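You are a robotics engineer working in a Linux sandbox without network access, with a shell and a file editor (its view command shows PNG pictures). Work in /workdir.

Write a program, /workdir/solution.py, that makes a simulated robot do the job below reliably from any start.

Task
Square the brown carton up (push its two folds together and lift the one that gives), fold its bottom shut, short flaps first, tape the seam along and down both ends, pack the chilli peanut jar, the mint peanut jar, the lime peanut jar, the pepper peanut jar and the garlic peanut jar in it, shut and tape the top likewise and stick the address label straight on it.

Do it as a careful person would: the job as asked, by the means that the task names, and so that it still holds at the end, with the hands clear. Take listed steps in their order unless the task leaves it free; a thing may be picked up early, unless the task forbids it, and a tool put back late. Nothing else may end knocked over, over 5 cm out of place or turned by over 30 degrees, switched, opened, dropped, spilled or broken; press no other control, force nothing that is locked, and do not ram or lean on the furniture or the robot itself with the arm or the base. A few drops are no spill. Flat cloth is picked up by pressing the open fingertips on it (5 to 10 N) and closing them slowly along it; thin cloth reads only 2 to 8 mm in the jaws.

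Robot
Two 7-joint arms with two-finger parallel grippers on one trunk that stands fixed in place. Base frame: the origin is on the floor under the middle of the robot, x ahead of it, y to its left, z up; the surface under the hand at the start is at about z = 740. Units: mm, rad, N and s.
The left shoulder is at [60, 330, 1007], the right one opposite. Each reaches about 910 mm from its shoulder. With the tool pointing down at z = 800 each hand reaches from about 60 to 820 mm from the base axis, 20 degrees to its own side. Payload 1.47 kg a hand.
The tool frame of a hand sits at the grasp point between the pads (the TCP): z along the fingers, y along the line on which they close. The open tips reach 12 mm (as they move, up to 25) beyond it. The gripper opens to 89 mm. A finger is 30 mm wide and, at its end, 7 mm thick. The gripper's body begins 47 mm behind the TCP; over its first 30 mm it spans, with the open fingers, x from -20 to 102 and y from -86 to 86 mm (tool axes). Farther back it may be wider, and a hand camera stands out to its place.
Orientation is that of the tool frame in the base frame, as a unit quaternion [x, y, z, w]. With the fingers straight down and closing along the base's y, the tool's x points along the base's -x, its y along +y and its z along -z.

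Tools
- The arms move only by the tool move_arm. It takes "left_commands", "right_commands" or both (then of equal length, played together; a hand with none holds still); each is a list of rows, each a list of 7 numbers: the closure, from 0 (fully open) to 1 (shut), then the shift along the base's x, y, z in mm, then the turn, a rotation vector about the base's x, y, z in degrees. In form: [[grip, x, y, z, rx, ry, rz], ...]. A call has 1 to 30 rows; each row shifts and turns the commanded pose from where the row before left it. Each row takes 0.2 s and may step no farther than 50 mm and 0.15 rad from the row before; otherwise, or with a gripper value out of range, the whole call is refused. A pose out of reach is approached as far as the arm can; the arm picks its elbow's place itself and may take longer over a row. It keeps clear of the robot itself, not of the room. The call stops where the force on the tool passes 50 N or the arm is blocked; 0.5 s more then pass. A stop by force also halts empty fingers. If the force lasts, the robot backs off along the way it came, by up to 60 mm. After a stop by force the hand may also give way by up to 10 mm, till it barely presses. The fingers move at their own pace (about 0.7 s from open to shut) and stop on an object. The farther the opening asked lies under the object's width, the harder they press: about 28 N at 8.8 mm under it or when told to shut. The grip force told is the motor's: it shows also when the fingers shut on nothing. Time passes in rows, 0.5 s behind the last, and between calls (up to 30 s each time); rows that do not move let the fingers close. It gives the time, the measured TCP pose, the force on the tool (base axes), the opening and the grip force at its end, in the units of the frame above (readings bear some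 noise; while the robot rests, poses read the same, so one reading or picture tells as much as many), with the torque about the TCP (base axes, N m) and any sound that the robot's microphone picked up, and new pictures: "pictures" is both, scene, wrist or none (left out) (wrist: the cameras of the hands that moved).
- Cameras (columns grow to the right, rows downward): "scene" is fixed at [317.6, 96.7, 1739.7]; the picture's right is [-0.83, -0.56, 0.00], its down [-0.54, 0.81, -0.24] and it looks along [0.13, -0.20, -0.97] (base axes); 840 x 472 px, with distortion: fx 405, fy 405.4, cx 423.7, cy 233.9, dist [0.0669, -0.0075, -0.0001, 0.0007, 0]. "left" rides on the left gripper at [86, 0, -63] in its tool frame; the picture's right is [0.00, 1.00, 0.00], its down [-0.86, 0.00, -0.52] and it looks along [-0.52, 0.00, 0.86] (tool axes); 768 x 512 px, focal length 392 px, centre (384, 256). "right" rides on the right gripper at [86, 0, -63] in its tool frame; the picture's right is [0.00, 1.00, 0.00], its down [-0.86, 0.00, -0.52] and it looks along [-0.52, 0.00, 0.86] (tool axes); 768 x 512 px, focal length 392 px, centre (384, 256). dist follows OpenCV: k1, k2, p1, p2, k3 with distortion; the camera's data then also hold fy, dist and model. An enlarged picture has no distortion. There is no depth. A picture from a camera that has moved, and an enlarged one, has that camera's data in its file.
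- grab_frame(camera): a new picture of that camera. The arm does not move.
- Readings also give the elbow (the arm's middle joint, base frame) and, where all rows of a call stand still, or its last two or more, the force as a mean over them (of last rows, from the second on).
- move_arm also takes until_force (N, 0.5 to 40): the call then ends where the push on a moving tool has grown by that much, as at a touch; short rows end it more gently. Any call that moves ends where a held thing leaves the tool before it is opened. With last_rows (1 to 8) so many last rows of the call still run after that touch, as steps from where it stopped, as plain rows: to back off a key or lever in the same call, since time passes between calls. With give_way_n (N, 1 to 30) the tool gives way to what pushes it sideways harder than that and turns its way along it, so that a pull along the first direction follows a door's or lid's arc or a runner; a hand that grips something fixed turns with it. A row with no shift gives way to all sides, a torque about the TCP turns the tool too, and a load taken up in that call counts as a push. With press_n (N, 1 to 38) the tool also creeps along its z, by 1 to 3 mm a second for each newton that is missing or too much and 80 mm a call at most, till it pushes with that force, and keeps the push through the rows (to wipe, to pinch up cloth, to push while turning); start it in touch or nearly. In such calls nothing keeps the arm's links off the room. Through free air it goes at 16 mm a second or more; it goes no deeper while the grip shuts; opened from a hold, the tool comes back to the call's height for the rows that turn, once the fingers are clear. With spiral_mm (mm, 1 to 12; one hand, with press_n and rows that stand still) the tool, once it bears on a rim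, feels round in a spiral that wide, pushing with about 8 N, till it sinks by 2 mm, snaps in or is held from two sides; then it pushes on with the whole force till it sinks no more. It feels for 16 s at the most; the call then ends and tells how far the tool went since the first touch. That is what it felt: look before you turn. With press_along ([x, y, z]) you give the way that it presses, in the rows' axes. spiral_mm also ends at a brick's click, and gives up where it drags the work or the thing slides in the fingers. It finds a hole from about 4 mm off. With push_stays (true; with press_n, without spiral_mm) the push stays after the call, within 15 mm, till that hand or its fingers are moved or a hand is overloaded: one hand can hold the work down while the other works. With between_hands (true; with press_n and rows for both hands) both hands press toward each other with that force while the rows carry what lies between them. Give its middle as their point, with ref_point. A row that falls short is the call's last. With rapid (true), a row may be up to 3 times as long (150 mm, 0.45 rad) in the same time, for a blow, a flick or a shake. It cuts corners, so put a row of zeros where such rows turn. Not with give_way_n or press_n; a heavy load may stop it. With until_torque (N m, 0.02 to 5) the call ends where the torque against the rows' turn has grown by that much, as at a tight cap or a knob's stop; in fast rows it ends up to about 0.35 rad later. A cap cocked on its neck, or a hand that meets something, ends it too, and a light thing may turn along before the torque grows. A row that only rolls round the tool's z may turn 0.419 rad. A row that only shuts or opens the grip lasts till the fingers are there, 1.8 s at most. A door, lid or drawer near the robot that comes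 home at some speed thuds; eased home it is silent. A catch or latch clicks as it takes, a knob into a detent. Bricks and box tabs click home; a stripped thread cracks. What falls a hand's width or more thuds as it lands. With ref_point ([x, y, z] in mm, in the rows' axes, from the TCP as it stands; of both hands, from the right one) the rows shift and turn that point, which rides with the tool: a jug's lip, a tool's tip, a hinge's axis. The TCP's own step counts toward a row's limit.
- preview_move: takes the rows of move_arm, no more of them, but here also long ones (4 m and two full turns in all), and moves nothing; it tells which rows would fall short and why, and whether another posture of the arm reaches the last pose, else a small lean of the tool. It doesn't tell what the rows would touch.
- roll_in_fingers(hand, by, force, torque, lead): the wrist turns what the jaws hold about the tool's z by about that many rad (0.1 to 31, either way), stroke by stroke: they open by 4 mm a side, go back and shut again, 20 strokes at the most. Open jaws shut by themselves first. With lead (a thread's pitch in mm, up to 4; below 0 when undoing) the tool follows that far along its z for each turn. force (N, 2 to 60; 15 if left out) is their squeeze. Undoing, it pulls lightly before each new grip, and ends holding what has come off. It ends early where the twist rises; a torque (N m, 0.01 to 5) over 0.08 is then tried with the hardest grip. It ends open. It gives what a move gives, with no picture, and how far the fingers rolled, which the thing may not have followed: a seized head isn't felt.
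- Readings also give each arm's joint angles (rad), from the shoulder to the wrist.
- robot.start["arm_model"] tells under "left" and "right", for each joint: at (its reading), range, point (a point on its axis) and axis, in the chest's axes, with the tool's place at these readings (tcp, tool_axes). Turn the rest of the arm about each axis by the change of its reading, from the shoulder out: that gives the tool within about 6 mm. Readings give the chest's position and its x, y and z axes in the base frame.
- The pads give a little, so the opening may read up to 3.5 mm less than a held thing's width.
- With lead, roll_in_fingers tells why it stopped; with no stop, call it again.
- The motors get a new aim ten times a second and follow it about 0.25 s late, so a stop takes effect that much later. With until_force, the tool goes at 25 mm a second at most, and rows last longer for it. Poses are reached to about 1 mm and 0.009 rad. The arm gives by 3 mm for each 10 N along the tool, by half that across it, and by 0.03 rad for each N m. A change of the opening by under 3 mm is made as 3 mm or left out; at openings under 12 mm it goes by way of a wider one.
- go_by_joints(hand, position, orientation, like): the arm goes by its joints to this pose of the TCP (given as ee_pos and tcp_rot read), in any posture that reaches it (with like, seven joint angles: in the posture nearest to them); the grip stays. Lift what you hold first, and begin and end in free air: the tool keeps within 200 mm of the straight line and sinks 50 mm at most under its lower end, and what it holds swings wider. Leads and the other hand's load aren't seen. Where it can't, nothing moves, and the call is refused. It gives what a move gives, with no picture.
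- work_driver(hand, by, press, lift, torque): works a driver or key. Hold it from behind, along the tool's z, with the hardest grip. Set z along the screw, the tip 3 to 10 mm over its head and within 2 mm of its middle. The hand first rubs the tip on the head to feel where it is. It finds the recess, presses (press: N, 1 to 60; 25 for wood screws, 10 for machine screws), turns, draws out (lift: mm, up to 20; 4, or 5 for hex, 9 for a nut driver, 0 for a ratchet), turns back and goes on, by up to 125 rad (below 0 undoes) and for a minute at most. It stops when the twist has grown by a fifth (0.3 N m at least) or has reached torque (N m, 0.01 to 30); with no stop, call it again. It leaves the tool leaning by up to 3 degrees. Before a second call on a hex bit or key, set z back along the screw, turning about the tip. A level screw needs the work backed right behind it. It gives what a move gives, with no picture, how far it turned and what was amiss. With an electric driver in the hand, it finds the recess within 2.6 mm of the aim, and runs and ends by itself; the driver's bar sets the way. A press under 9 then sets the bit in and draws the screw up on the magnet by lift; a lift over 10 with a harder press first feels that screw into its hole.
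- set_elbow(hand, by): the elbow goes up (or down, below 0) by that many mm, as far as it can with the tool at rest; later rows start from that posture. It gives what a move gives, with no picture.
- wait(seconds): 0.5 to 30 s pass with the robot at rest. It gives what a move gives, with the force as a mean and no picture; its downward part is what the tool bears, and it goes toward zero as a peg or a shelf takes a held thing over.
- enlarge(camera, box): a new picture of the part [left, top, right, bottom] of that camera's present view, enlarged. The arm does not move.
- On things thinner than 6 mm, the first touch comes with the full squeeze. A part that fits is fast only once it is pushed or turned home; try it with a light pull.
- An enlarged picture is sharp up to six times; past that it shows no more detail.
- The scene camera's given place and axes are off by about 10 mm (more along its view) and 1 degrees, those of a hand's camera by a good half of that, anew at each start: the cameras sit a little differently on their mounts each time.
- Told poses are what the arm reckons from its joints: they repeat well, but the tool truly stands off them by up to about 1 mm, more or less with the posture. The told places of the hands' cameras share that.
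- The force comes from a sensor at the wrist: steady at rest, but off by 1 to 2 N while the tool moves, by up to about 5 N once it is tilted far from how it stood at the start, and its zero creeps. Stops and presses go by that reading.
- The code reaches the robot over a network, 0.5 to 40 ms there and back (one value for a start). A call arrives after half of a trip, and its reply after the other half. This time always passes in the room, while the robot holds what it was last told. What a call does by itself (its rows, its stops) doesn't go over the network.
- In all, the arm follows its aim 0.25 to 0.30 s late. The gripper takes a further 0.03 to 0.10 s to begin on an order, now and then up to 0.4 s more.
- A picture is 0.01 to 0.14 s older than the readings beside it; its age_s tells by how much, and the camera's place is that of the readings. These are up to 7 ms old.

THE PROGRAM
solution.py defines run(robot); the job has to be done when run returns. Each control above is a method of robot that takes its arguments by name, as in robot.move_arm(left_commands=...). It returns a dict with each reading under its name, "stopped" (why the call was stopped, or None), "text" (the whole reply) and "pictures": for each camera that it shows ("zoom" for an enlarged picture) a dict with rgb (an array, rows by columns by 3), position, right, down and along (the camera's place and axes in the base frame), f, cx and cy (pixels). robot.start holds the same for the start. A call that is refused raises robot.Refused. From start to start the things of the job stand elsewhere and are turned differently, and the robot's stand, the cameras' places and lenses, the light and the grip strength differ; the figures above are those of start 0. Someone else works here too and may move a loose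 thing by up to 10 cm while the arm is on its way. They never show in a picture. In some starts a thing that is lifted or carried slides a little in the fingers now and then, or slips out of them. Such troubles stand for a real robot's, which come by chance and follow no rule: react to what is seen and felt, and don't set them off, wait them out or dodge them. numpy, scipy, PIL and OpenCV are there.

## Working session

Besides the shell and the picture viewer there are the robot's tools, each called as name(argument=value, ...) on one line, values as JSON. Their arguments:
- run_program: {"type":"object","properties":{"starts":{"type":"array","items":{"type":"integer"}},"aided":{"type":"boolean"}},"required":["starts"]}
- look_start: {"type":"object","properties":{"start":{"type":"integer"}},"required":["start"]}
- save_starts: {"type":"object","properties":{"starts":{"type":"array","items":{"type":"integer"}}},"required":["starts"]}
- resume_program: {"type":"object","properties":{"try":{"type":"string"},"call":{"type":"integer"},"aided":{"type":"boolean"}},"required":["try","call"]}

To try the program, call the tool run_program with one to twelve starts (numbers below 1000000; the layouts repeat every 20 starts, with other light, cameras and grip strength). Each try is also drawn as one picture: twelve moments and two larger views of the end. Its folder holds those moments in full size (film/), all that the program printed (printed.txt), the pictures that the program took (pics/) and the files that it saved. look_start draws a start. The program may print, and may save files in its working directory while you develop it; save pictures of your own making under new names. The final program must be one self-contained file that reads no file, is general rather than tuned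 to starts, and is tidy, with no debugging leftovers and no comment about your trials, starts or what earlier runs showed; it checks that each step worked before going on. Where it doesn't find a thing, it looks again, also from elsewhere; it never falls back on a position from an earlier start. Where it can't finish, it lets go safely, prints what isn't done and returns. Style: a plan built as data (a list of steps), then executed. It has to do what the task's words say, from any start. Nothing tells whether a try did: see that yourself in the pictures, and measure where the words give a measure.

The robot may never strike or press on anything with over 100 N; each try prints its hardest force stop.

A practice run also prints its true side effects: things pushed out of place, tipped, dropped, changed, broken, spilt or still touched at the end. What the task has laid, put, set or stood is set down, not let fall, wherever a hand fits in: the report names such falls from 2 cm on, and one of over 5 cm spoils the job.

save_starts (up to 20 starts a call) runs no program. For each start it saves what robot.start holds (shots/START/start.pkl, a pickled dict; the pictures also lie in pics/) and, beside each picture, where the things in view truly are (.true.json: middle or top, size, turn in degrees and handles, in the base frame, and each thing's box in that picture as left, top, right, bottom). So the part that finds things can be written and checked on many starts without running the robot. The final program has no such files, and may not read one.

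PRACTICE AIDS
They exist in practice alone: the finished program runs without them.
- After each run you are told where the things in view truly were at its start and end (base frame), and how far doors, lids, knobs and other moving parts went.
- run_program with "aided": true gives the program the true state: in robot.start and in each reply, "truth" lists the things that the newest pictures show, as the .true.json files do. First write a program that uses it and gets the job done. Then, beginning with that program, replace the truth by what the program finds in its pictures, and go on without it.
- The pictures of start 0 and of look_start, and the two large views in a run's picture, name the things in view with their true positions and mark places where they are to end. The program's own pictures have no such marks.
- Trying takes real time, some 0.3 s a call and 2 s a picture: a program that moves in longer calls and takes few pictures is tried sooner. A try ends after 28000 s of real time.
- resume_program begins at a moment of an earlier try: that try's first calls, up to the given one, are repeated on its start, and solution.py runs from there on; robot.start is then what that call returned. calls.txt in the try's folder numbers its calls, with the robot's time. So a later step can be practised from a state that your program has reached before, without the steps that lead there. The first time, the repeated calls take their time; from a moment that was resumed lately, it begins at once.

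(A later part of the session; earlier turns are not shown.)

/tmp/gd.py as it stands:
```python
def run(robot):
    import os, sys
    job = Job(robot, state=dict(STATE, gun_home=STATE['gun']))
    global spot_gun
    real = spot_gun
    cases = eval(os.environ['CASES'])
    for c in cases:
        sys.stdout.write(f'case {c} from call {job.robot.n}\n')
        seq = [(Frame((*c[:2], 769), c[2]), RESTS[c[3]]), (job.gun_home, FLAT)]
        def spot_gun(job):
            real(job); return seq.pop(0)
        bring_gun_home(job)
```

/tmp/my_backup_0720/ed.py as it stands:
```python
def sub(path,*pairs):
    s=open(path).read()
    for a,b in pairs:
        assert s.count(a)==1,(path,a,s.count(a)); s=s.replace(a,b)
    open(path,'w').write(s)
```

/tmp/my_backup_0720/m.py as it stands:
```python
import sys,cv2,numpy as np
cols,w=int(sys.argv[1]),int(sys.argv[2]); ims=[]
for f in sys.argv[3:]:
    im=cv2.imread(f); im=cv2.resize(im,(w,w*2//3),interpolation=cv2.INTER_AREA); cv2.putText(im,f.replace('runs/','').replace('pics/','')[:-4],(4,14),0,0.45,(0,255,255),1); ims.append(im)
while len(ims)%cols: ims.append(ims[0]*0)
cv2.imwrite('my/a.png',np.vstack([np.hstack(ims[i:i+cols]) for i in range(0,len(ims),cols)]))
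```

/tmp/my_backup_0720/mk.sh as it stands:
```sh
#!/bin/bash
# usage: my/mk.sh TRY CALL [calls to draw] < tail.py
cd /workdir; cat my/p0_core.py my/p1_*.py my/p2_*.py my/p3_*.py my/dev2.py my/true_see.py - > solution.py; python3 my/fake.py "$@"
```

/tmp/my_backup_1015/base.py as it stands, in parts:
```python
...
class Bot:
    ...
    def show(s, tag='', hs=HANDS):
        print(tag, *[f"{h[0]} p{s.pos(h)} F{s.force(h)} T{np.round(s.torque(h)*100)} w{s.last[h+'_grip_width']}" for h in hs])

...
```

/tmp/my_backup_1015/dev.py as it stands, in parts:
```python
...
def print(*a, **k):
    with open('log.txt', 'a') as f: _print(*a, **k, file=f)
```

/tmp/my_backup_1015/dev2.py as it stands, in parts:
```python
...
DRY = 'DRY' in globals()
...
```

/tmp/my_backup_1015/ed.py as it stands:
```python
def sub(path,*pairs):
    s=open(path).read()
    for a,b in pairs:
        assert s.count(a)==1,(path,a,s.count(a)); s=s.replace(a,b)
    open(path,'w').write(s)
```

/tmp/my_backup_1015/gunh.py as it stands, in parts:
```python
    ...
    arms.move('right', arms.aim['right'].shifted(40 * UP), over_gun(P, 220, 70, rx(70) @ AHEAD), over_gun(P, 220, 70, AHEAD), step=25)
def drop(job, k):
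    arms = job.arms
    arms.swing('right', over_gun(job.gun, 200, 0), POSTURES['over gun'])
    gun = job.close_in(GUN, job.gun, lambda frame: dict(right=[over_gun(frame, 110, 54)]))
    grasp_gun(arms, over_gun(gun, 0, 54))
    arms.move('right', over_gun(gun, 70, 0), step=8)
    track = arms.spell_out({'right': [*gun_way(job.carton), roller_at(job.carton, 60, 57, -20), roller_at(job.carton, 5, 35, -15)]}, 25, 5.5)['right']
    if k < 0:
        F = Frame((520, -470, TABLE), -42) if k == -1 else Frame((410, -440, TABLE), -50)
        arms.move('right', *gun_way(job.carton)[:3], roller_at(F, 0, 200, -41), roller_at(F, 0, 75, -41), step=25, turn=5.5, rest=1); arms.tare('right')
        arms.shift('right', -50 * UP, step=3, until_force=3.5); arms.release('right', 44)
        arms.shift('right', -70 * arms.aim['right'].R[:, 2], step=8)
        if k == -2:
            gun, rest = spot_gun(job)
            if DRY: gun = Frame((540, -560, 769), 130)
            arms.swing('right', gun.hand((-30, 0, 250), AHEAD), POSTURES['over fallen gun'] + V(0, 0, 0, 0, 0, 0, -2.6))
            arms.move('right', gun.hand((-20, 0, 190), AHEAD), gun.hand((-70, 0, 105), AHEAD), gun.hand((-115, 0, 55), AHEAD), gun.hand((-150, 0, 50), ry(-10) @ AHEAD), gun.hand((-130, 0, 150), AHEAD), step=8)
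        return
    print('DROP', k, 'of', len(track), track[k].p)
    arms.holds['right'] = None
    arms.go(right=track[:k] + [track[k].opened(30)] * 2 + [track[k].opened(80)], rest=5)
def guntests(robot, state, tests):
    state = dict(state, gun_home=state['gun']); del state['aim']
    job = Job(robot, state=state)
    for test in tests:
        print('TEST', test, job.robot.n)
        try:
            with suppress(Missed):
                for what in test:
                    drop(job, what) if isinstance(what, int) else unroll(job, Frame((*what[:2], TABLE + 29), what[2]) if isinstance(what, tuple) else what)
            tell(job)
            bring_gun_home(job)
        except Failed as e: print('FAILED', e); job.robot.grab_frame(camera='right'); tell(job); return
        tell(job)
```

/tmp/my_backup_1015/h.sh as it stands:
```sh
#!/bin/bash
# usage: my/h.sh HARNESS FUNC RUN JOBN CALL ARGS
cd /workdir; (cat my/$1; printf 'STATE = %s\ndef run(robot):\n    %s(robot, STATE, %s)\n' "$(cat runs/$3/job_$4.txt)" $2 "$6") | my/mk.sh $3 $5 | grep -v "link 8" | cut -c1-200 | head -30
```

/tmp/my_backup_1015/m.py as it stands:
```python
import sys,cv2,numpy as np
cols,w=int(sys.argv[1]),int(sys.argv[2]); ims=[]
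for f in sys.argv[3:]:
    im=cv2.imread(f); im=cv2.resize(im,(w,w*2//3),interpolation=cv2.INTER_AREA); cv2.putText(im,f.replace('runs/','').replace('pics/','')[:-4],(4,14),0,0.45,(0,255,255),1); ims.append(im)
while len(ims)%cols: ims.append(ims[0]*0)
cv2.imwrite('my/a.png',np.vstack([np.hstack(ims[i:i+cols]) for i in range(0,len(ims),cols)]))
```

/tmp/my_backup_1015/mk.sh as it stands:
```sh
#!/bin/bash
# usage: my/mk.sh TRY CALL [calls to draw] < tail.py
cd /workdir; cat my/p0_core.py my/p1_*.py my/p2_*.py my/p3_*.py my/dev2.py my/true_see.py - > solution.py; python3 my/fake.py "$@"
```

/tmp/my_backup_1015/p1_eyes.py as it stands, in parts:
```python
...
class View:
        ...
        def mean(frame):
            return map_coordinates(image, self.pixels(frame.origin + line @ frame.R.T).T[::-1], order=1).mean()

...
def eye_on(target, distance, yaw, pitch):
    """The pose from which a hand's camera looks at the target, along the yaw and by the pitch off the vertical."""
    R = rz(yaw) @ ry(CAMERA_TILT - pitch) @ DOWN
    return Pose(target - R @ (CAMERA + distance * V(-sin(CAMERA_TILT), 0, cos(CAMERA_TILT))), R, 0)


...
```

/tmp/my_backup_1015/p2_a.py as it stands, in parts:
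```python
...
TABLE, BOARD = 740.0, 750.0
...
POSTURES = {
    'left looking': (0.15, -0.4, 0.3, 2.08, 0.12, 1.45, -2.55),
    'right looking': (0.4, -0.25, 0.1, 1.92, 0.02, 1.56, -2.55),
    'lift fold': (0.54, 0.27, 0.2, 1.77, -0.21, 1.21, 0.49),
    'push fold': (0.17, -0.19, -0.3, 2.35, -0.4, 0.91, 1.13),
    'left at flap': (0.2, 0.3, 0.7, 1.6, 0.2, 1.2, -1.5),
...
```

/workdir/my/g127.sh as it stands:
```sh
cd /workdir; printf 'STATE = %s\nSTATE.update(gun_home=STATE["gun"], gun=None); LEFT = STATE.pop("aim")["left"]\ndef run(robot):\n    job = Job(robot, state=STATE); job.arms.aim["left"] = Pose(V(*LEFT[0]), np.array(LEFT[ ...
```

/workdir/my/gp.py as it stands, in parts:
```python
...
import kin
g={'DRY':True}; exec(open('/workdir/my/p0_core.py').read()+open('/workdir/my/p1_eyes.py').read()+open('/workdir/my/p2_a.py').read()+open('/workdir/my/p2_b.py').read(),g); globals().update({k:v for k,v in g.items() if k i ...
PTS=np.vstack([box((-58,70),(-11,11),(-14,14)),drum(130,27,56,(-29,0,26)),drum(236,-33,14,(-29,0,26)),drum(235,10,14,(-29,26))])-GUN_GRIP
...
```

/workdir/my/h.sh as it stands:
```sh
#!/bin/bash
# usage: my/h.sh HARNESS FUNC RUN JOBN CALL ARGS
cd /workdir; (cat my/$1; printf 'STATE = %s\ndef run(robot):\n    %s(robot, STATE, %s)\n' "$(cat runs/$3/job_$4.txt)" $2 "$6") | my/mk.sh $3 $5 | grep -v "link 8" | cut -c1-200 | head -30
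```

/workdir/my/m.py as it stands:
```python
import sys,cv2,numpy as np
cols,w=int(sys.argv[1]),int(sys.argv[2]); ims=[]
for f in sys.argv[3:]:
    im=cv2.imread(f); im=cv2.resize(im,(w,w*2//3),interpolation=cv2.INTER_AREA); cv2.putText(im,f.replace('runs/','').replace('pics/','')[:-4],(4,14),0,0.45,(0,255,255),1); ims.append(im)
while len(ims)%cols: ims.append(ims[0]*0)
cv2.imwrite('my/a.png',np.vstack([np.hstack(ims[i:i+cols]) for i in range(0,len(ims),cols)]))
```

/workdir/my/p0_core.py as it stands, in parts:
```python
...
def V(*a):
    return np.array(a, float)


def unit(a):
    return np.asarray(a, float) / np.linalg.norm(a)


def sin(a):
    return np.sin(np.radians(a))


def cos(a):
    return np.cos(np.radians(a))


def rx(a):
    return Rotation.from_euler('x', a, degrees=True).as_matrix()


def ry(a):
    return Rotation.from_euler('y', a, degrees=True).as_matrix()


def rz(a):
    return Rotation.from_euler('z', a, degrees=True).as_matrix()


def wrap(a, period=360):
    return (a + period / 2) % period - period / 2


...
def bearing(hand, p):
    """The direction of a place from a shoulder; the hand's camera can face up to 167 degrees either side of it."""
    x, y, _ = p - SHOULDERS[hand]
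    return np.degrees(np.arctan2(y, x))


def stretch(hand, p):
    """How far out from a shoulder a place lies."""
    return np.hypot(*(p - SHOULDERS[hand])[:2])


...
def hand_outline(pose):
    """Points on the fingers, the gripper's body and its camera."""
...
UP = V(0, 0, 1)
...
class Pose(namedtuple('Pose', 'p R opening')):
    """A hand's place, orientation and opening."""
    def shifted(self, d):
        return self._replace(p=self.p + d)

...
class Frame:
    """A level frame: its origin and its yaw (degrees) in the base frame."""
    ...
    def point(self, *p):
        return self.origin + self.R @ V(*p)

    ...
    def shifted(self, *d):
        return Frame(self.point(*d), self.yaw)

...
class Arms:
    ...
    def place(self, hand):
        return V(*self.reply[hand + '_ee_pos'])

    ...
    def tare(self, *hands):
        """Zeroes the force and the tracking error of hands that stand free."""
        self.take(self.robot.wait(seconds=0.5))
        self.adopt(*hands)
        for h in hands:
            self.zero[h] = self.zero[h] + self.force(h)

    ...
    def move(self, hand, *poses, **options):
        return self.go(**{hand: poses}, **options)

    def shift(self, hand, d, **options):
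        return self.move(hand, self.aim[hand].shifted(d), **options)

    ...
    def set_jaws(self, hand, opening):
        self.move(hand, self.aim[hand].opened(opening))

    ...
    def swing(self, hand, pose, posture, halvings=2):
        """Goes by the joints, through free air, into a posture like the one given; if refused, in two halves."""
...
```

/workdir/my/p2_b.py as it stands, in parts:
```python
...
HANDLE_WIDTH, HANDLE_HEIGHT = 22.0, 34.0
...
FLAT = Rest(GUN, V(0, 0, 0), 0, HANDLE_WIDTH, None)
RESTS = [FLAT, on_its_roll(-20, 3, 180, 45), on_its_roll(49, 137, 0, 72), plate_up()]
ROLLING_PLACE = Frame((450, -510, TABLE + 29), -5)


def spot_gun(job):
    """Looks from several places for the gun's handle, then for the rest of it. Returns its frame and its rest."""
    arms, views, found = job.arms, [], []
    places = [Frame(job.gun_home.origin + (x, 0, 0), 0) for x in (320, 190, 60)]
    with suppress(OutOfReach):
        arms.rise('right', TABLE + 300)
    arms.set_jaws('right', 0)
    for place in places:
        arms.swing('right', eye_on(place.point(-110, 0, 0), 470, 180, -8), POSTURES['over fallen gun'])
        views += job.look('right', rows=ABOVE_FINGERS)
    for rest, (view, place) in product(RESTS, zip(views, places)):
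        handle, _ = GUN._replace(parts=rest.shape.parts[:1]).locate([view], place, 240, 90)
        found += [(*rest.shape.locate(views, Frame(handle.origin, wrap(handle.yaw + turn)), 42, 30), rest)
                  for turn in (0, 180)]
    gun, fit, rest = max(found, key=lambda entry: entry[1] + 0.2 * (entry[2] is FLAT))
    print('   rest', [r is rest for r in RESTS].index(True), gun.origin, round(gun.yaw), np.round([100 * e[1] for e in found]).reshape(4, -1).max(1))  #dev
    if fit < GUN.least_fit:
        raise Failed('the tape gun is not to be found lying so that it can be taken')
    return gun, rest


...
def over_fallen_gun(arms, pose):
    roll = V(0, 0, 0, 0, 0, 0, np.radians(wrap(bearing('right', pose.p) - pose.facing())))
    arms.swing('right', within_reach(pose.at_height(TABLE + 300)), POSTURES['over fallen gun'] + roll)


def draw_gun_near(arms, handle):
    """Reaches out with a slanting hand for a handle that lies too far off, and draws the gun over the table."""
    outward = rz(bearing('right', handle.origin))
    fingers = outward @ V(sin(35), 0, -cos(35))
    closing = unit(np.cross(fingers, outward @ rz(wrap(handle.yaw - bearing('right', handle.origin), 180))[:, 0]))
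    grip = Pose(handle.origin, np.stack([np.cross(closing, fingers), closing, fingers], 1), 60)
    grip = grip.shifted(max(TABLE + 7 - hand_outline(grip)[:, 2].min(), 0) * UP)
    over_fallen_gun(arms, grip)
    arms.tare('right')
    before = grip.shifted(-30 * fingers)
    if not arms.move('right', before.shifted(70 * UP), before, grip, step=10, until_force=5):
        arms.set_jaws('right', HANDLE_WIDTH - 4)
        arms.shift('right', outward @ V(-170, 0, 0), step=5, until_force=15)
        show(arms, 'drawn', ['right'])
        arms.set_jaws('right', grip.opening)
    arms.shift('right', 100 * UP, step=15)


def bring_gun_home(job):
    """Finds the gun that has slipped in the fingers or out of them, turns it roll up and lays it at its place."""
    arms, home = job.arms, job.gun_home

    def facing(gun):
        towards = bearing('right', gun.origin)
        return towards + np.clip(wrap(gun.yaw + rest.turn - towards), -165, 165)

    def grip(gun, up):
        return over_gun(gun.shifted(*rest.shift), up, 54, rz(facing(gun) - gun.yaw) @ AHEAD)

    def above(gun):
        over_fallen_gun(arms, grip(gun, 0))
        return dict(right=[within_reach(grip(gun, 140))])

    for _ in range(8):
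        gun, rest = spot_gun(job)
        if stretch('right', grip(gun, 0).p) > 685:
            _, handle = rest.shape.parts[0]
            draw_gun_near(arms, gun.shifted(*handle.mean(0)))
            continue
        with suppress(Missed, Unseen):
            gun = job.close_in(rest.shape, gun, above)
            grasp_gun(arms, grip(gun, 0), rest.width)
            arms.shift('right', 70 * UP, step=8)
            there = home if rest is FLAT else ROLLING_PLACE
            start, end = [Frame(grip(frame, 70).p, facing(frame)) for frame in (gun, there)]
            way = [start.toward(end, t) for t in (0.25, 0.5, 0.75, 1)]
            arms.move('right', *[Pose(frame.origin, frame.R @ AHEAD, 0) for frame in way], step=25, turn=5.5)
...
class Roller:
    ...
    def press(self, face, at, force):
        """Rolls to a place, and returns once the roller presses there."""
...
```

resume_program(try="122_start127", call=122, aided=true)

```text
start 127: the program ran to its end; ended at 334 s after 13 calls; force stops 0; side effects: carton back bottom is still touched; carton front bottom is still touched; picture: runs/123_start127/film.png
truly, at the start (base frame, mm): brown carton middle [500.0, -157.0, 742.0], turned -89.0 degrees; chilli peanut jar middle [369.0, 176.0, 788.0], turned -106.0 degrees; brown carton inside top [455.0, -158.0, 838.0], turned -89.0 degrees; mint peanut jar middle [404.0, 79.0, 788.0], turned -97.0 degrees; lime peanut jar middle [461.0, 165.0, 788.0], turned -88.0 degrees; pepper peanut jar middle [496.0, 68.0, 788.0], turned -106.0 degrees; garlic peanut jar middle [552.0, 154.0, 788.0], turned -97.0 degrees; address label middle [683.0, 85.0, 815.0], turned -84.0 degrees; brown carton left bottom flap middle [404.0, -139.0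, 749.0], turned to 0.0 degrees (shut 90.0, open 0.0); brown carton left wall middle [499.0, -137.0, 749.0], turned to 2.0 degrees (shut 90.0, open 0.0); brown carton front bottom flap middle [401.0, -159.0, 742.0], turned to 0.0 degrees (shut 90.0, open 0.0); brown carton left top flap middle [594.0, -136.0, 749.0], turned to 0.0 degrees (shut 90.0, open 0.0); brown carton front top flap middle [598.0, -156.0, 742.0], turned to 0.0 degrees (shut 90.0, open 0.0); brown carton back bottom flap middle [404.0, -349.0, 752.0], turned to 0.0 degrees (shut 90.0, open 0.0); brown carton back wall middle [503.0, -347.0, 752.0], turned to 178.0 degrees (shut 90.0, open 0.0); jar board middle [455.0, 119.0, 745.0], turned -97.0 degrees
truly, at the end (base frame, mm): brown carton middle [578.0, -85.0, 886.0], turned 136.0 degrees; chilli peanut jar middle [369.0, 176.0, 788.0], turned -106.0 degrees; brown carton inside top [511.0, -154.0, 931.0], turned 136.0 degrees; mint peanut jar middle [404.0, 79.0, 788.0], turned -97.0 degrees; lime peanut jar middle [461.0, 165.0, 788.0], turned -88.0 degrees; pepper peanut jar middle [496.0, 68.0, 788.0], turned -106.0 degrees; garlic peanut jar middle [552.0, 154.0, 788.0], turned -97.0 degrees; address label middle [683.0, 85.0, 815.0], turned -84.0 degrees; brown carton right bottom flap middle [458.0, -105.0, 933.0], turned to 89.7 degrees (shut 90.0, open 0.0); brown carton back bottom flap middle [472.0, -185.0, 941.0], turned to 85.9 degrees (shut 90.0, open 0.0); brown carton front bottom flap middle [545.0, -119.0, 941.0], turned to 85.9 degrees (shut 90.0, open 0.0); brown carton right wall middle [425.0, -71.0, 886.0], turned to 88.0 degrees (shut 90.0, open 0.0); brown carton back wall middle [439.0, -219.0, 886.0], turned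 to 92.0 degrees (shut 90.0, open 0.0); red tape gun middle [896.0, -544.0, 789.0], turned -164.0 degrees; brown carton left bottom flap middle [559.0, -199.0, 933.0], turned to 89.7 degrees (shut 90.0, open 0.0); brown carton right top flap middle [425.0, -71.0, 792.0], turned to 0.5 degrees (shut 90.0, open 0.0)
truly, parts that move: brown carton left bottom flap turns from 90 (shut) to 0 (open) degrees: 0 at the start, 0 to 90 on the way, 89.7 at the end; brown carton left wall turns from 90 (shut) to 0 (open) degrees: 2 at the start, 2 to 88 on the way, 88 at the end; brown carton front bottom flap turns from 90 (shut) to 0 (open) degrees: 0 at the start, 0 to 90.2 on the way, 85.9 at the end; brown carton left top flap turns from 90 (shut) to 0 (open) degrees: 0 at the start, 0 to 0 on the way, 0 at the end; brown carton front top flap turns from 90 (shut) to 0 (open) degrees: 0 at the start, 0 to 0 on the way, 0 at the end; brown carton back bottom flap turns from 90 (shut) to 0 (open) degrees: 0 at the start, 0 to 90.3 on the way, 85.9 at the end; brown carton back wall turns from 90 (shut) to 0 (open) degrees: 178 at the start, 92 to 178 on the way, 92 at the end; brown carton right bottom flap turns from 90 (shut) to 0 (open) degrees: 90 at the start, 89.7 to 90 on the way, 89.7 at the end
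```

```bash
cd /workdir; grep -v "see tape gun" runs/123_start127/log.txt | cut -c1-200; python3 my/m.py 3 600 $(ls runs/123_start127/pics/*right.png | tail -4 | head -1) runs/123_start127/film/11* runs/116_start127/film/10*; ls runs/116_start127/film; for r in 087_start108 107_start110 107_start111 107_start128 116_start121 116_start127; do echo $r; python3 - $r <<'E'
import sys
L=[l.split() for l in open(f'/workdir/runs/{sys.argv[1]}/calls.txt') if l[0].isdigit()]
N=[l[3] for l in L]
for i in range(len(N)):
    if N[i:i+6]==['go_by_joints','grab_frame']*3: print('  ',L[i][:2],[ (L[k][3][:4],round(float(L[k][1])-float(L[k-1][1]),1)) for k in range(i-9,i)])
E
done
```

```text
   rest 3 [ 977.4 -518.5  769. ] -112 [ 0.  0. 19. 37.]
   [10 move_arm] right hand out of reach, approached as far as the arm can: row 27 (row 27: the arm is stretched; short by 12.0 mm and 0.0 rad)
FAILED take the tape gun | a pose is out of reach
[10]  l p[ 457.  -108.5  969.9] F[0.1 0.3 4.5] w0.0 r p[ 893.9 -492.5  921.4] F[-0.2  0.   0.4] w46.8
   q [0.34, 0.25, 0.56, 1.86, -0.24, 0.81, -1.29] [-0.29, 1.31, 0.52, 0.39, -0.57, 0.87, -1.29]
   [13] carton [578, -85, 886] yaw 136 tilt 90 in [511, -154, 931]  Bb=86 Fb=86 Lb=90 Rb=90 Rt=0 Bw=92 Rw=88
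00_0s.png
01_13s.png
02_56s.png
03_68s.png
04_88s.png
05_101s.png
06_118s.png
07_138s.png
08_169s.png
09_189s.png
10_261s.png
11_275s.png
087_start108
107_start110
   ['419', '747.7'] [('wait', 1.0), ('grab', 0.0), ('move', 2.6), ('move', 1.2), ('move', 1.1), ('move', 3.2), ('move', 6.9), ('move', 1.3), ('move', 0.8)]
107_start111
   ['387', '687.2'] [('wait', 1.0), ('grab', 0.0), ('move', 2.8), ('move', 1.2), ('move', 1.2), ('move', 2.5), ('move', 4.2), ('move', 2.0), ('move', 0.8)]
   ['420', '773.4'] [('grab', 0.0), ('move', 3.0), ('move', 1.2), ('move', 1.1), ('move', 2.4), ('move', 6.6), ('move', 1.6), ('move', 1.1), ('move', 0.8)]
107_start128
   ['149', '293.9'] [('wait', 1.1), ('grab', 0.0), ('move', 7.4), ('move', 2.0), ('wait', 1.0), ('move', 1.8), ('move', 3.6), ('move', 1.8), ('move', 0.7)]
116_start121
   ['351', '653.3'] [('wait', 1.0), ('grab', 0.0), ('move', 3.1), ('move', 1.1), ('move', 1.2), ('move', 2.3), ('move', 5.3), ('move', 1.9), ('move', 0.8)]
116_start127
   ['106', '221.8'] [('wait', 1.0), ('grab', 0.0), ('move', 3.8), ('move', 1.1), ('move', 1.2), ('move', 2.4), ('move', 6.6), ('move', 2.8), ('move', 0.8)]
```

View /workdir/my/a.png

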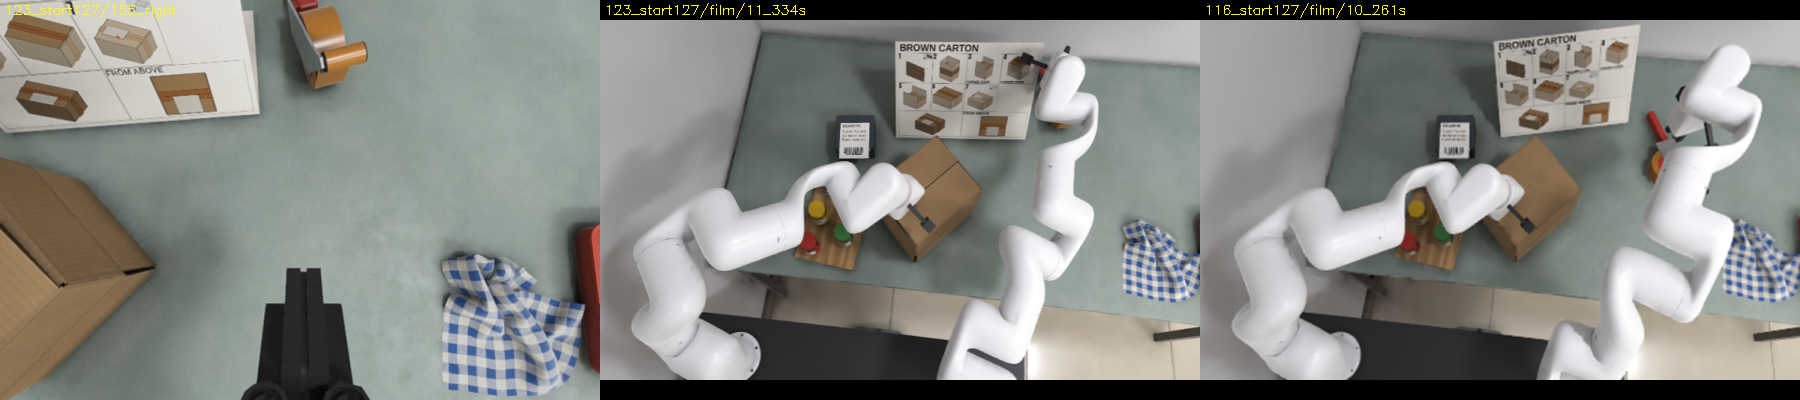

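resume_program(try="116_start127", call=104, aided=true)

```text
start 127: the program ran to its end; ended at 692 s after 109 calls; force stops 0; side effects: carton back bottom is still touched; carton front bottom is still touched; picture: runs/124_start127/film.png
truly, at the start (base frame, mm): brown carton middle [500.0, -157.0, 742.0], turned -89.0 degrees; chilli peanut jar middle [369.0, 176.0, 788.0], turned -106.0 degrees; brown carton inside top [455.0, -158.0, 838.0], turned -89.0 degrees; mint peanut jar middle [404.0, 79.0, 788.0], turned -97.0 degrees; lime peanut jar middle [461.0, 165.0, 788.0], turned -88.0 degrees; pepper peanut jar middle [496.0, 68.0, 788.0], turned -106.0 degrees; garlic peanut jar middle [552.0, 154.0, 788.0], turned -97.0 degrees; address label middle [683.0, 85.0, 815.0], turned -84.0 degrees; brown carton left bottom flap middle [404.0, -139.0, 749.0], turned to 0.0 degrees (shut 90.0, open 0.0); brown carton left wall middle [499.0, -137.0, 749.0], turned to 2.0 degrees (shut 90.0, open 0.0); brown carton front bottom flap middle [401.0, -159.0, 742.0], turned to 0.0 degrees (shut 90.0, open 0.0); brown carton left top flap middle [594.0, -136.0, 749.0], turned to 0.0 degrees (shut 90.0, open 0.0); brown carton front top flap middle [598.0, -156.0, 742.0], turned to 0.0 degrees (shut 90.0, open 0.0); brown carton back bottom flap middle [404.0, -349.0, 752.0], turned to 0.0 degrees (shut 90.0, open 0.0); brown carton back wall middle [503.0, -347.0, 752.0], turned to 178.0 degrees (shut 90.0, open 0.0); jar board middle [455.0, 119.0, 745.0], turned -97.0 degrees
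truly, at the end (base frame, mm): brown carton middle [578.0, -86.0, 886.0], turned 136.0 degrees; chilli peanut jar middle [369.0, 176.0, 788.0], turned -106.0 degrees; brown carton inside top [511.0, -155.0, 931.0], turned 136.0 degrees; mint peanut jar middle [404.0, 79.0, 788.0], turned -97.0 degrees; lime peanut jar middle [461.0, 165.0, 788.0], turned -88.0 degrees; pepper peanut jar middle [496.0, 68.0, 788.0], turned -106.0 degrees; garlic peanut jar middle [552.0, 154.0, 788.0], turned -97.0 degrees; address label middle [683.0, 85.0, 815.0], turned -84.0 degrees; brown carton right bottom flap middle [458.0, -106.0, 933.0], turned to 90.0 degrees (shut 90.0, open 0.0); brown carton back bottom flap middle [472.0, -185.0, 937.0], turned to 90.2 degrees (shut 90.0, open 0.0); brown carton front bottom flap middle [545.0, -120.0, 937.0], turned to 90.2 degrees (shut 90.0, open 0.0); brown carton right wall middle [425.0, -71.0, 886.0], turned to 88.0 degrees (shut 90.0, open 0.0); brown carton back wall middle [439.0, -220.0, 886.0], turned to 92.0 degrees (shut 90.0, open 0.0); brown carton left bottom flap middle [559.0, -199.0, 933.0], turned to 90.0 degrees (shut 90.0, open 0.0); red tape gun middle [500.0, -442.0, 789.0], turned 128.0 degrees; brown carton right top flap middle [425.0, -71.0, 791.0], turned to 0.4 degrees (shut 90.0, open 0.0)
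truly, parts that move: brown carton left bottom flap turns from 90 (shut) to 0 (open) degrees: 0 at the start, 0 to 90 on the way, 90 at the end; brown carton left wall turns from 90 (shut) to 0 (open) degrees: 2 at the start, 2 to 88 on the way, 88 at the end; brown carton front bottom flap turns from 90 (shut) to 0 (open) degrees: 0 at the start, 0 to 90.3 on the way, 90.2 at the end; brown carton left top flap turns from 90 (shut) to 0 (open) degrees: 0 at the start, 0 to 0 on the way, 0 at the end; brown carton front top flap turns from 90 (shut) to 0 (open) degrees: 0 at the start, 0 to 0 on the way, 0 at the end; brown carton back bottom flap turns from 90 (shut) to 0 (open) degrees: 0 at the start, 0 to 90.3 on the way, 90.2 at the end; brown carton back wall turns from 90 (shut) to 0 (open) degrees: 178 at the start, 92 to 178 on the way, 92 at the end; brown carton right bottom flap turns from 90 (shut) to 0 (open) degrees: 89.7 at the start, 89.7 to 90 on the way, 90 at the end
```

```bash
cd /workdir; cat my/gl.sh; my/gl.sh runs/124_start127 | cut -c1-200 | head -60
```

```text
#!/bin/bash
# log without the many candidate fits of one look
python3 - "$1" <<'PY'
import sys,re,collections
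L=open(f'/workdir/runs/{sys.argv[1]}/log.txt').read().splitlines()
c=collections.Counter(l.split(']')[0] for l in L if 'see tape' in l)
for l in L:
    if 'see tape' in l and c[l.split(']')[0]]>1: continue
    print(l[:200])
PYTraceback (most recent call last):
  File "<stdin>", line 2, in <module>
FileNotFoundError: [Errno 2] No such file or directory: '/workdir/runs/runs/124_start127/log.txt'
```

```bash
cd /workdir; my/gl.sh 124_start127 | cut -c1-200 | head -60;  python3 my/m.py 4 400 $(ls runs/124_start127/pics/*right.png | tail -n +16 | head -16)
```

```text
   rest 1 [ 735.7 -572.8  769. ] 137 [-33.  93. -24. -91.]
   [10 move_arm] stopped in row 29 (right hand): touch
   rest 1 [ 734.  -573.4  769. ] 137 [-35.  94. -23.  20.]
   [23 move_arm] stopped in row 29 (right hand): touch
   rest 1 [ 729.7 -575.1  769. ] 135 [-31.  93. -26.  20.]
   [36 move_arm] stopped in row 28 (right hand): touch
   rest 1 [ 722.7 -577.8  769. ] 132 [-32.  93. -15.  18.]
   [49 move_arm] stopped in row 29 (right hand): touch
   rest 1 [ 718.9 -578.8  769. ] 130 [-31.  91. -18. -11.]
   [62 move_arm] stopped in row 29 (right hand): touch
   rest 1 [ 713.5 -578.8  769. ] 128 [-29.  92. -36.  16.]
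   [75 move_arm] stopped in row 29 (right hand): touch
   rest 1 [ 711.4 -579.4  769. ] 127 [-29.  93. -36. -91.]
   [88 move_arm] stopped in row 28 (right hand): touch
   rest 1 [ 709.6 -579.7  769. ] 126 [-28.  93. -35. -91.]
[104] drawn r p[ 549.9 -516.1  788.5] F[ 1.7 -0.5  6.6] w40.3
FAILED take the tape gun | the tape gun cannot be laid at its place
[106]  l p[ 457.8 -110.   961.9] F[-0.1  0.1 19.9] w0.0 r p[ 549.1 -515.   885.8] F[-0.1 -0.1 -0.1] w60.3
   q [0.34, 0.26, 0.55, 1.87, -0.25, 0.78, -1.27] [-0.31, 0.07, -0.03, 2.52, 0.1, -0.06, 0.6]
   [109] carton [578, -86, 886] yaw 136 tilt 90 in [511, -155, 931]  Bb=90 Fb=90 Lb=90 Rb=90 Rt=0 Bw=92 Rw=88
```

View /workdir/my/a.png

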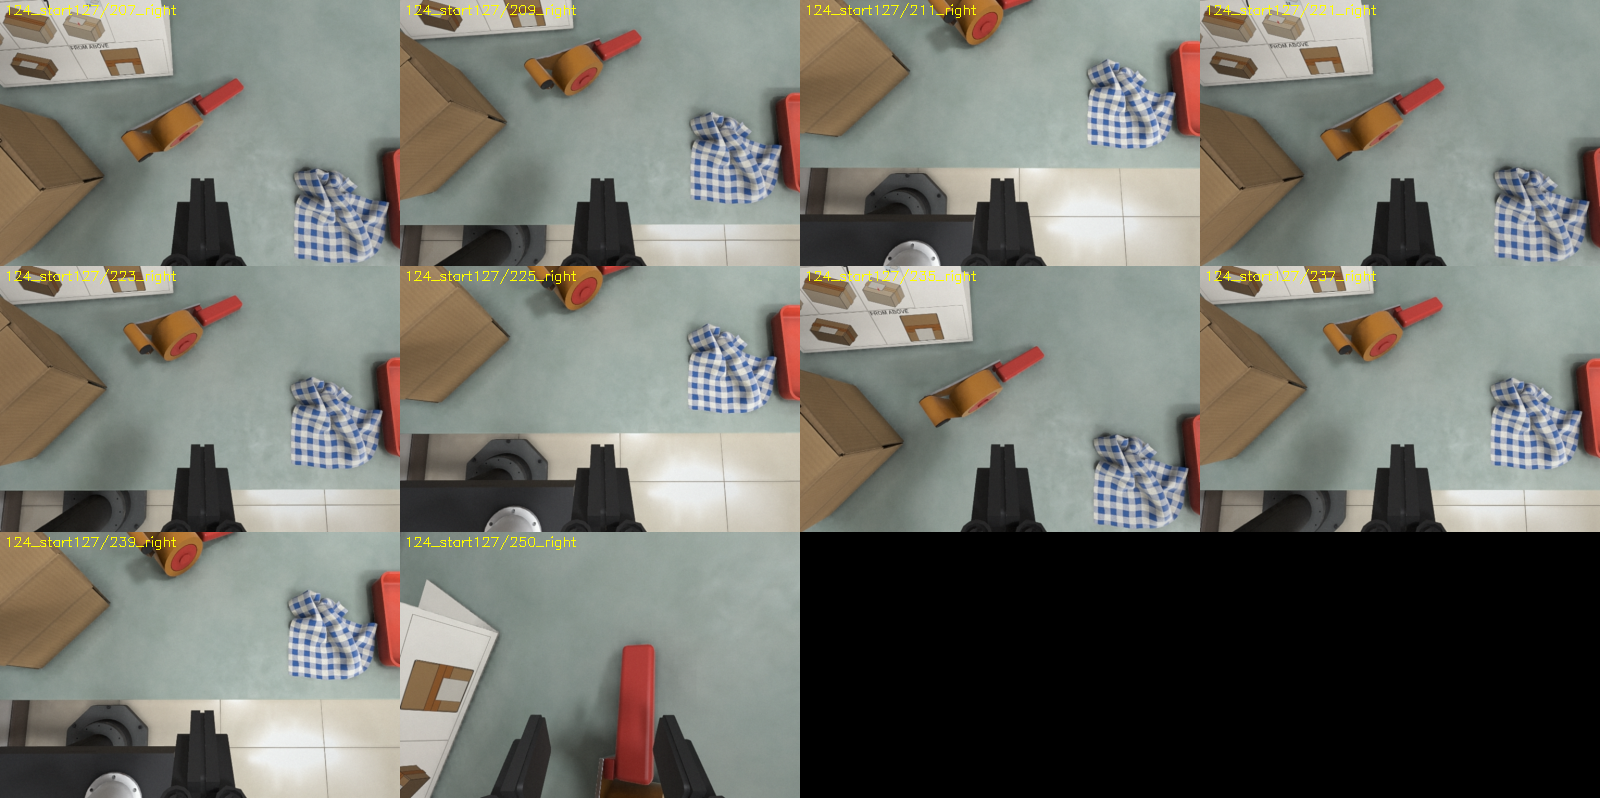

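```bash
cd /workdir; cat > /tmp/e5.py <<'E'
exec(open('/workdir/my/ed.py').read())
s = open('/workdir/my/p2_b.py').read()
a, b = s.index('def draw_gun_near'), s.index('def bring_gun_home')
s = s[:a] + '''def draw_gun_near(arms, part):
    """Reaches out with a slanting hand for a part of the gun, pinches it or bears on it, and draws the gun nearer."""
    outward, slant = bearing('right', part.origin), np.interp(stretch('right', part.origin), REACHES, (3, 45))
    fingers = rz(outward) @ V(sin(slant), 0, -cos(slant))
    closing = unit(np.cross(fingers, rz(outward + wrap(part.yaw - outward, 180))[:, 0]))
    grip = Pose(part.origin, np.stack([np.cross(closing, fingers), closing, fingers], 1), 60)
    grip = grip.shifted(max(TABLE + 7 - hand_outline(grip)[:, 2].min(), 0) * UP)
    before = grip.shifted(-30 * fingers)
    over_fallen_gun(arms, grip)
    arms.tare('right')
    if arms.move('right', before.shifted(70 * UP), before, grip, step=10, until_force=5):
        arms.press('right', -UP, 8)
    else:
        arms.set_jaws('right', HANDLE_WIDTH - 4)
    arms.shift('right', rz(outward) @ V(-170, 0, 0), step=6, until_force=15)
    show(arms, 'drawn', ['right'])
    arms.set_jaws('right', grip.opening)
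    arms.shift('right', 100 * UP, step=15)


''' + s[b:]
open('/workdir/my/p2_b.py', 'w').write(s)
sub('/workdir/my/p2_b.py',
("""ROLLING_PLACE = Frame((450, -510, TABLE + 29), -5)
""", """ROLLING_PLACE = Frame((450, -510, TABLE + 29), -5)
REACHES = 685, 865    # how far from its shoulder an upright and a slanting hand get at the table
"""),
("""        if stretch('right', grip(gun, 0).p) > 685:
            _, handle = rest.shape.parts[0]
            draw_gun_near(arms, gun.shifted(*handle.mean(0)))
""", """        if stretch('right', grip(gun, 0).p) > min(REACHES):
            handle, head = [gun.shifted(*points.mean(0)) for _, points in rest.shape.parts]
            draw_gun_near(arms, handle if stretch('right', handle.origin) < max(REACHES) else head)
"""),
("for x in (320, 190, 60)]", "for x in (430, 200, 60)]"),
("""    for place in places:
        arms.swing('right', eye_on(place.point(-110, 0, 0), 470, 180, -8), POSTURES['over fallen gun'])
""", """    for place, pitch in zip(places, (-20, -8, -8)):
        arms.swing('right', eye_on(place.point(-110, 0, 0), 470, 180, pitch), POSTURES['over fallen gun'])
"""))
E
python3 /tmp/e5.py
(printf 'STATE = %s\n' "$(cat runs/093_start205/job_94.txt)"; cat /tmp/gd.py) | CASES="[(810,-535,-156,3),(735,-573,137,1),(880,-560,170,0),(780,-480,80,0),(980,-520,-164,1),(740,-600,0,0),(650,-780,130,0),(950,-600,150,0)]" my/mk.sh 093_start205 94 | cut -c1-220; bash my/g127.sh 6
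```

```text
case (810, -535, -156, 3) from call 0
call 13: right leaflet 6.0 link 7 row 11
case (735, -573, 137, 1) from call 37
case (880, -560, 170, 0) from call 74
case (780, -480, 80, 0) from call 112
call 124: right leaflet 9.0 link 7 row 0
call 125: right leaflet 9.0 link 7 row 0
case (980, -520, -164, 1) from call 150
case (740, -600, 0, 0) from call 188
case (650, -780, 130, 0) from call 226
case (950, -600, 150, 0) from call 263
dry ok 301 calls 485 s {'left': array([ 0.3,  0.2,  0.6,  1.9, -0.2,  0.8, -1.3]), 'right': array([-0.4, -0.2, -0.1,  2.1, -0. ,  1.2, -0.6])}
dry ok 32 calls 49 s {'left': array([ 0.3,  0.2,  0.5,  1.9, -0.2,  0.8, -1.3]), 'right': array([ 2. , -1.2, -1.4,  1.4, -0.4,  1.1, -0.4])}
```

resume_program(try="116_start127", call=104, aided=true)

```text
start 127: the program ran to its end; ended at 256 s after 10 calls; force stops 0; side effects: carton back bottom is still touched; carton front bottom is still touched; tape gun is still touched; picture: runs/125_start127/film.png
truly, at the start (base frame, mm): brown carton middle [500.0, -157.0, 742.0], turned -89.0 degrees; chilli peanut jar middle [369.0, 176.0, 788.0], turned -106.0 degrees; brown carton inside top [455.0, -158.0, 838.0], turned -89.0 degrees; mint peanut jar middle [404.0, 79.0, 788.0], turned -97.0 degrees; lime peanut jar middle [461.0, 165.0, 788.0], turned -88.0 degrees; pepper peanut jar middle [496.0, 68.0, 788.0], turned -106.0 degrees; garlic peanut jar middle [552.0, 154.0, 788.0], turned -97.0 degrees; address label middle [683.0, 85.0, 815.0], turned -84.0 degrees; brown carton left bottom flap middle [404.0, -139.0, 749.0], turned to 0.0 degrees (shut 90.0, open 0.0); brown carton left wall middle [499.0, -137.0, 749.0], turned to 2.0 degrees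 (shut 90.0, open 0.0); brown carton front bottom flap middle [401.0, -159.0, 742.0], turned to 0.0 degrees (shut 90.0, open 0.0); brown carton left top flap middle [594.0, -136.0, 749.0], turned to 0.0 degrees (shut 90.0, open 0.0); brown carton front top flap middle [598.0, -156.0, 742.0], turned to 0.0 degrees (shut 90.0, open 0.0); brown carton back bottom flap middle [404.0, -349.0, 752.0], turned to 0.0 degrees (shut 90.0, open 0.0); brown carton back wall middle [503.0, -347.0, 752.0], turned to 178.0 degrees (shut 90.0, open 0.0); jar board middle [455.0, 119.0, 745.0], turned -97.0 degrees
truly, at the end (base frame, mm): chilli peanut jar middle [369.0, 176.0, 788.0], turned -106.0 degrees; brown carton inside top [511.0, -154.0, 931.0], turned 136.0 degrees; mint peanut jar middle [404.0, 79.0, 788.0], turned -97.0 degrees; lime peanut jar middle [461.0, 165.0, 788.0], turned -88.0 degrees; pepper peanut jar middle [496.0, 68.0, 788.0], turned -106.0 degrees; garlic peanut jar middle [552.0, 154.0, 788.0], turned -97.0 degrees; address label middle [683.0, 85.0, 815.0], turned -84.0 degrees; brown carton right bottom flap middle [458.0, -105.0, 933.0], turned to 90.0 degrees (shut 90.0, open 0.0); red tape gun middle [258.0, -541.0, 1079.0], turned -180.0 degrees; brown carton back bottom flap middle [472.0, -185.0, 937.0], turned to 90.3 degrees (shut 90.0, open 0.0); brown carton right wall middle [425.0, -71.0, 886.0], turned to 88.0 degrees (shut 90.0, open 0.0); brown carton front bottom flap middle [545.0, -119.0, 937.0], turned to 90.2 degrees (shut 90.0, open 0.0); brown carton back wall middle [439.0, -219.0, 886.0], turned to 92.0 degrees (shut 90.0, open 0.0); brown carton left bottom flap middle [559.0, -199.0, 933.0], turned to 90.0 degrees (shut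 90.0, open 0.0); brown carton right top flap middle [425.0, -71.0, 792.0], turned to 0.5 degrees (shut 90.0, open 0.0); brown carton left wall middle [592.0, -233.0, 886.0], turned to 88.0 degrees (shut 90.0, open 0.0)
truly, parts that move: brown carton left bottom flap turns from 90 (shut) to 0 (open) degrees: 0 at the start, 0 to 90 on the way, 90 at the end; brown carton left wall turns from 90 (shut) to 0 (open) degrees: 2 at the start, 2 to 88 on the way, 88 at the end; brown carton front bottom flap turns from 90 (shut) to 0 (open) degrees: 0 at the start, 0 to 90.2 on the way, 90.2 at the end; brown carton left top flap turns from 90 (shut) to 0 (open) degrees: 0 at the start, 0 to 0 on the way, 0 at the end; brown carton front top flap turns from 90 (shut) to 0 (open) degrees: 0 at the start, 0 to 0 on the way, 0 at the end; brown carton back bottom flap turns from 90 (shut) to 0 (open) degrees: 0 at the start, 0 to 90.3 on the way, 90.3 at the end; brown carton back wall turns from 90 (shut) to 0 (open) degrees: 178 at the start, 92 to 178 on the way, 92 at the end; brown carton right bottom flap turns from 90 (shut) to 0 (open) degrees: 90 at the start, 90 to 90 on the way, 90 at the end
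```

```bash
cd /workdir; my/gl.sh 125_start127 | cut -c1-200 | head -60
```

```text
   rest 0 [ 206.5 -805.2  769. ] -120 [  0.   0. -25.   0.]
FAILED take the tape gun | the tape gun is not to be found lying so that it can be taken
[7]  l p[ 457.  -107.4  962.1] F[-5.5  5.8 19.6] w0.0 r p[ 268.7 -523.5 1131.8] F[ 0.2  1.9 -5.2] w22.1
   q [0.34, 0.26, 0.55, 1.86, -0.24, 0.79, -1.29] [-1.04, -0.99, -0.11, 2.51, 0.52, 1.32, -1.17]
   [10] in [511, -154, 931]  Bb=90 Fb=90 Lb=90 Rb=90 Rt=0 Bw=92 Lw=88 Rw=88
```

```bash
cd /workdir; cat > /tmp/e6.py <<'E'
exec(open('/workdir/my/ed.py').read())
sub('/workdir/my/gunh.py',
("def drop(job, k):", '''class Done(Exception): pass
def flip(job):
    global spot_gun
    real = spot_gun
    def spot_gun(job):
        gun, rest = real(job)
        if rest is RESTS[3] or DRY and job.robot.n > 30: raise Done
        return gun, (rest._replace(roll=ry(-20) @ rx(-72), shift=V(-10, 0, 0)) if rest is FLAT else rest._replace(roll=rest.roll.T))
    try: bring_gun_home(job)
    except Done: pass
    finally: spot_gun = real
def drop(job, k):'''),
("drop(job, what) if isinstance(what, int) else", "drop(job, what) if isinstance(what, int) else flip(job) if what == 'flip' else"))
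E
python3 /tmp/e6.py; my/h.sh gunh.py guntests 121_start127 96 96 "[['flip'],[42],[40],[45],[38],[47]]"
```

```text
FAILED the tape gun cannot be laid at its place
dry ok 174 calls 336 s {'left': array([ 0.3,  0.2,  0.5,  1.9, -0.2,  0.8, -1.3]), 'right': array([-0.2,  0.4, -0.1,  2. ,  0.1,  0.1, -0.4])}
```

resume_program(try="121_start127", call=96, aided=true)

```text
start 127: the program ran to its end; ended at 253 s after 19 calls; force stops 0; side effects: carton back bottom is still touched; carton front bottom is still touched; tape gun is still touched; picture: runs/126_start127/film.png
truly, at the start (base frame, mm): brown carton middle [500.0, -157.0, 742.0], turned -89.0 degrees; chilli peanut jar middle [369.0, 176.0, 788.0], turned -106.0 degrees; brown carton inside top [455.0, -158.0, 838.0], turned -89.0 degrees; mint peanut jar middle [404.0, 79.0, 788.0], turned -97.0 degrees; lime peanut jar middle [461.0, 165.0, 788.0], turned -88.0 degrees; pepper peanut jar middle [496.0, 68.0, 788.0], turned -106.0 degrees; garlic peanut jar middle [552.0, 154.0, 788.0], turned -97.0 degrees; address label middle [683.0, 85.0, 815.0], turned -84.0 degrees; brown carton left bottom flap middle [404.0, -139.0, 749.0], turned to 0.0 degrees (shut 90.0, open 0.0); brown carton left wall middle [499.0, -137.0, 749.0], turned to 2.0 degrees (shut 90.0, open 0.0); brown carton front bottom flap middle [401.0, -159.0, 742.0], turned to 0.0 degrees (shut 90.0, open 0.0); brown carton left top flap middle [594.0, -136.0, 749.0], turned to 0.0 degrees (shut 90.0, open 0.0); brown carton front top flap middle [598.0, -156.0, 742.0], turned to 0.0 degrees (shut 90.0, open 0.0); brown carton back bottom flap middle [404.0, -349.0, 752.0], turned to 0.0 degrees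 (shut 90.0, open 0.0); brown carton back wall middle [503.0, -347.0, 752.0], turned to 178.0 degrees (shut 90.0, open 0.0); jar board middle [455.0, 119.0, 745.0], turned -97.0 degrees
truly, at the end (base frame, mm): brown carton middle [582.0, -76.0, 886.0], turned 137.0 degrees; chilli peanut jar middle [369.0, 176.0, 788.0], turned -106.0 degrees; brown carton inside top [516.0, -147.0, 931.0], turned 137.0 degrees; mint peanut jar middle [404.0, 79.0, 788.0], turned -97.0 degrees; lime peanut jar middle [461.0, 165.0, 788.0], turned -88.0 degrees; pepper peanut jar middle [496.0, 68.0, 788.0], turned -106.0 degrees; garlic peanut jar middle [552.0, 154.0, 788.0], turned -97.0 degrees; address label middle [683.0, 85.0, 815.0], turned -84.0 degrees; brown carton right bottom flap middle [462.0, -99.0, 933.0], turned to 89.7 degrees (shut 90.0, open 0.0); brown carton back bottom flap middle [478.0, -178.0, 938.0], turned to 89.2 degrees (shut 90.0, open 0.0); red tape gun middle [564.0, -511.0, 885.0], turned -6.0 degrees; brown carton right wall middle [428.0, -65.0, 886.0], turned to 88.0 degrees (shut 90.0, open 0.0); brown carton front bottom flap middle [549.0, -111.0, 937.0], turned to 89.2 degrees (shut 90.0, open 0.0); brown carton back wall middle [445.0, -213.0, 886.0], turned to 92.0 degrees (shut 90.0, open 0.0); brown carton left bottom flap middle [565.0, -191.0, 933.0], turned to 89.7 degrees (shut 90.0, open 0.0); brown carton right top flap middle [429.0, -65.0, 791.0], turned to 1.1 degrees (shut 90.0, open 0.0)
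truly, parts that move: brown carton left bottom flap turns from 90 (shut) to 0 (open) degrees: 0 at the start, 0 to 90 on the way, 89.7 at the end; brown carton left wall turns from 90 (shut) to 0 (open) degrees: 2 at the start, 2 to 128.2 on the way, 88 at the end; brown carton front bottom flap turns from 90 (shut) to 0 (open) degrees: 0 at the start, -5.3 to 90.3 on the way, 89.2 at the end; brown carton left top flap turns from 90 (shut) to 0 (open) degrees: 0 at the start, 0 to 0.2 on the way, 0.2 at the end; brown carton front top flap turns from 90 (shut) to 0 (open) degrees: 0 at the start, -0.7 to 1.8 on the way, 0.4 at the end; brown carton back bottom flap turns from 90 (shut) to 0 (open) degrees: 0 at the start, -5 to 90.2 on the way, 89.2 at the end; brown carton back wall turns from 90 (shut) to 0 (open) degrees: 178 at the start, 51.8 to 178 on the way, 92 at the end; brown carton back top flap turns from 90 (shut) to 0 (open) degrees: 0 at the start, -0.4 to 3.3 on the way, 2.4 at the end
```

```bash
cd /workdir; my/gl.sh 126_start127 | cut -c1-200 | head -80
```

```text
TEST ['flip'] 0
   rest 0 [ 411.2 -525.2  769. ] -14 [ 89.  76.  27. -85.]
[11] see tape gun [ 412.5 -525.7  769. ] -14.1 fit 0.96 moved 1 err [ 1.7 -0.3  0. ] -0.1 1.5s
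   [17 move_arm] the right wrist leant on something, up to 52 N | stopped in row 16 (right hand): the arm was blocked (hand on something outside)
FAILED stopped in row 16 (right hand): the arm was blocked (hand on something outside); the commanded pose is now the measured one
  TRUE 19 True {'centre': [564.0, -511.0, 885.0], 'yaw': -6.0, 'tilt': 69, 'foot_top_z': [766.0, 1004.0], 'handles': [[471.0, -508.0, 867.0]]}
```

```bash
cd /workdir; cat > /tmp/e6.py <<'E'
exec(open('/workdir/my/ed.py').read())
sub('/workdir/my/gunh.py',
("""    global spot_gun
    real = spot_gun
""", """    global spot_gun, ROLLING_PLACE
    real, place = spot_gun, ROLLING_PLACE; ROLLING_PLACE = Frame((660, -540, TABLE + 29), 140)
"""),
("finally: spot_gun = real", "finally: spot_gun, ROLLING_PLACE = real, place"),
("        if rest is RESTS[3] or DRY and job.robot.n > 30: raise Done\n", "        if rest is RESTS[3] or DRY and job.robot.n > 50: raise Done\n        if DRY and job.robot.n > 20: gun, rest = ROLLING_PLACE, RESTS[1]\n        elif DRY: gun = job.gun_home\n"),
("            bring_gun_home(job)\n        except Failed", "            if not DRY: bring_gun_home(job)\n        except Failed"))
E
python3 /tmp/e6.py; my/h.sh gunh.py guntests 121_start127 96 96 "[['flip'],[42],[40],[45],[38],[47]]"
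```

```text
call 18: right limit 0.0 j7 row 7
call 20: right limit 0.0 j7 row 2
call 21: right limit 0.0 j7 row 0
call 22: right limit 0.04 j7 row 0
call 27 swing right: sink 17
call 87 swing right: line -5
dry ok 106 calls 207 s {'left': array([ 0.3,  0.2,  0.5,  1.9, -0.2,  0.8, -1.3]), 'right': array([ 1.9, -1.2, -1.4,  1.5, -0.4,  1. , -0.3])}
```

```bash
cd /workdir; sed -i 's/Frame((660, -540, TABLE + 29), 140)/Frame((660, -600, TABLE + 29), 118)/' my/gunh.py; my/h.sh gunh.py guntests 121_start127 96 96 "[['flip'],[42],[40],[45],[38],[47]]"
```

```text
call 17: right limit 0.01 j7 row 11
call 19: right limit 0.0 j7 row 2
call 20: right limit 0.0 j7 row 0
call 21: right limit 0.04 j7 row 0
call 86 swing right: line -5
dry ok 105 calls 204 s {'left': array([ 0.3,  0.2,  0.5,  1.9, -0.2,  0.8, -1.3]), 'right': array([ 1.9, -1.2, -1.4,  1.5, -0.4,  1. , -0.3])}
```

```bash
cd /workdir; sed -i 's/Frame((660, -600, TABLE + 29), 118)/Frame((590, -660, TABLE + 29), 55)/' my/gunh.py; my/h.sh gunh.py guntests 121_start127 96 96 "[['flip'],[42],[40],[45],[38],[47]]"
```

```text
call 19: right table -15.0 link 5 row 21
call 20: right table -15.0 link 5 row 0
call 84 swing right: line -5
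dry ok 103 calls 196 s {'left': array([ 0.3,  0.2,  0.5,  1.9, -0.2,  0.8, -1.3]), 'right': array([ 1.9, -1.2, -1.4,  1.5, -0.4,  1. , -0.3])}
```

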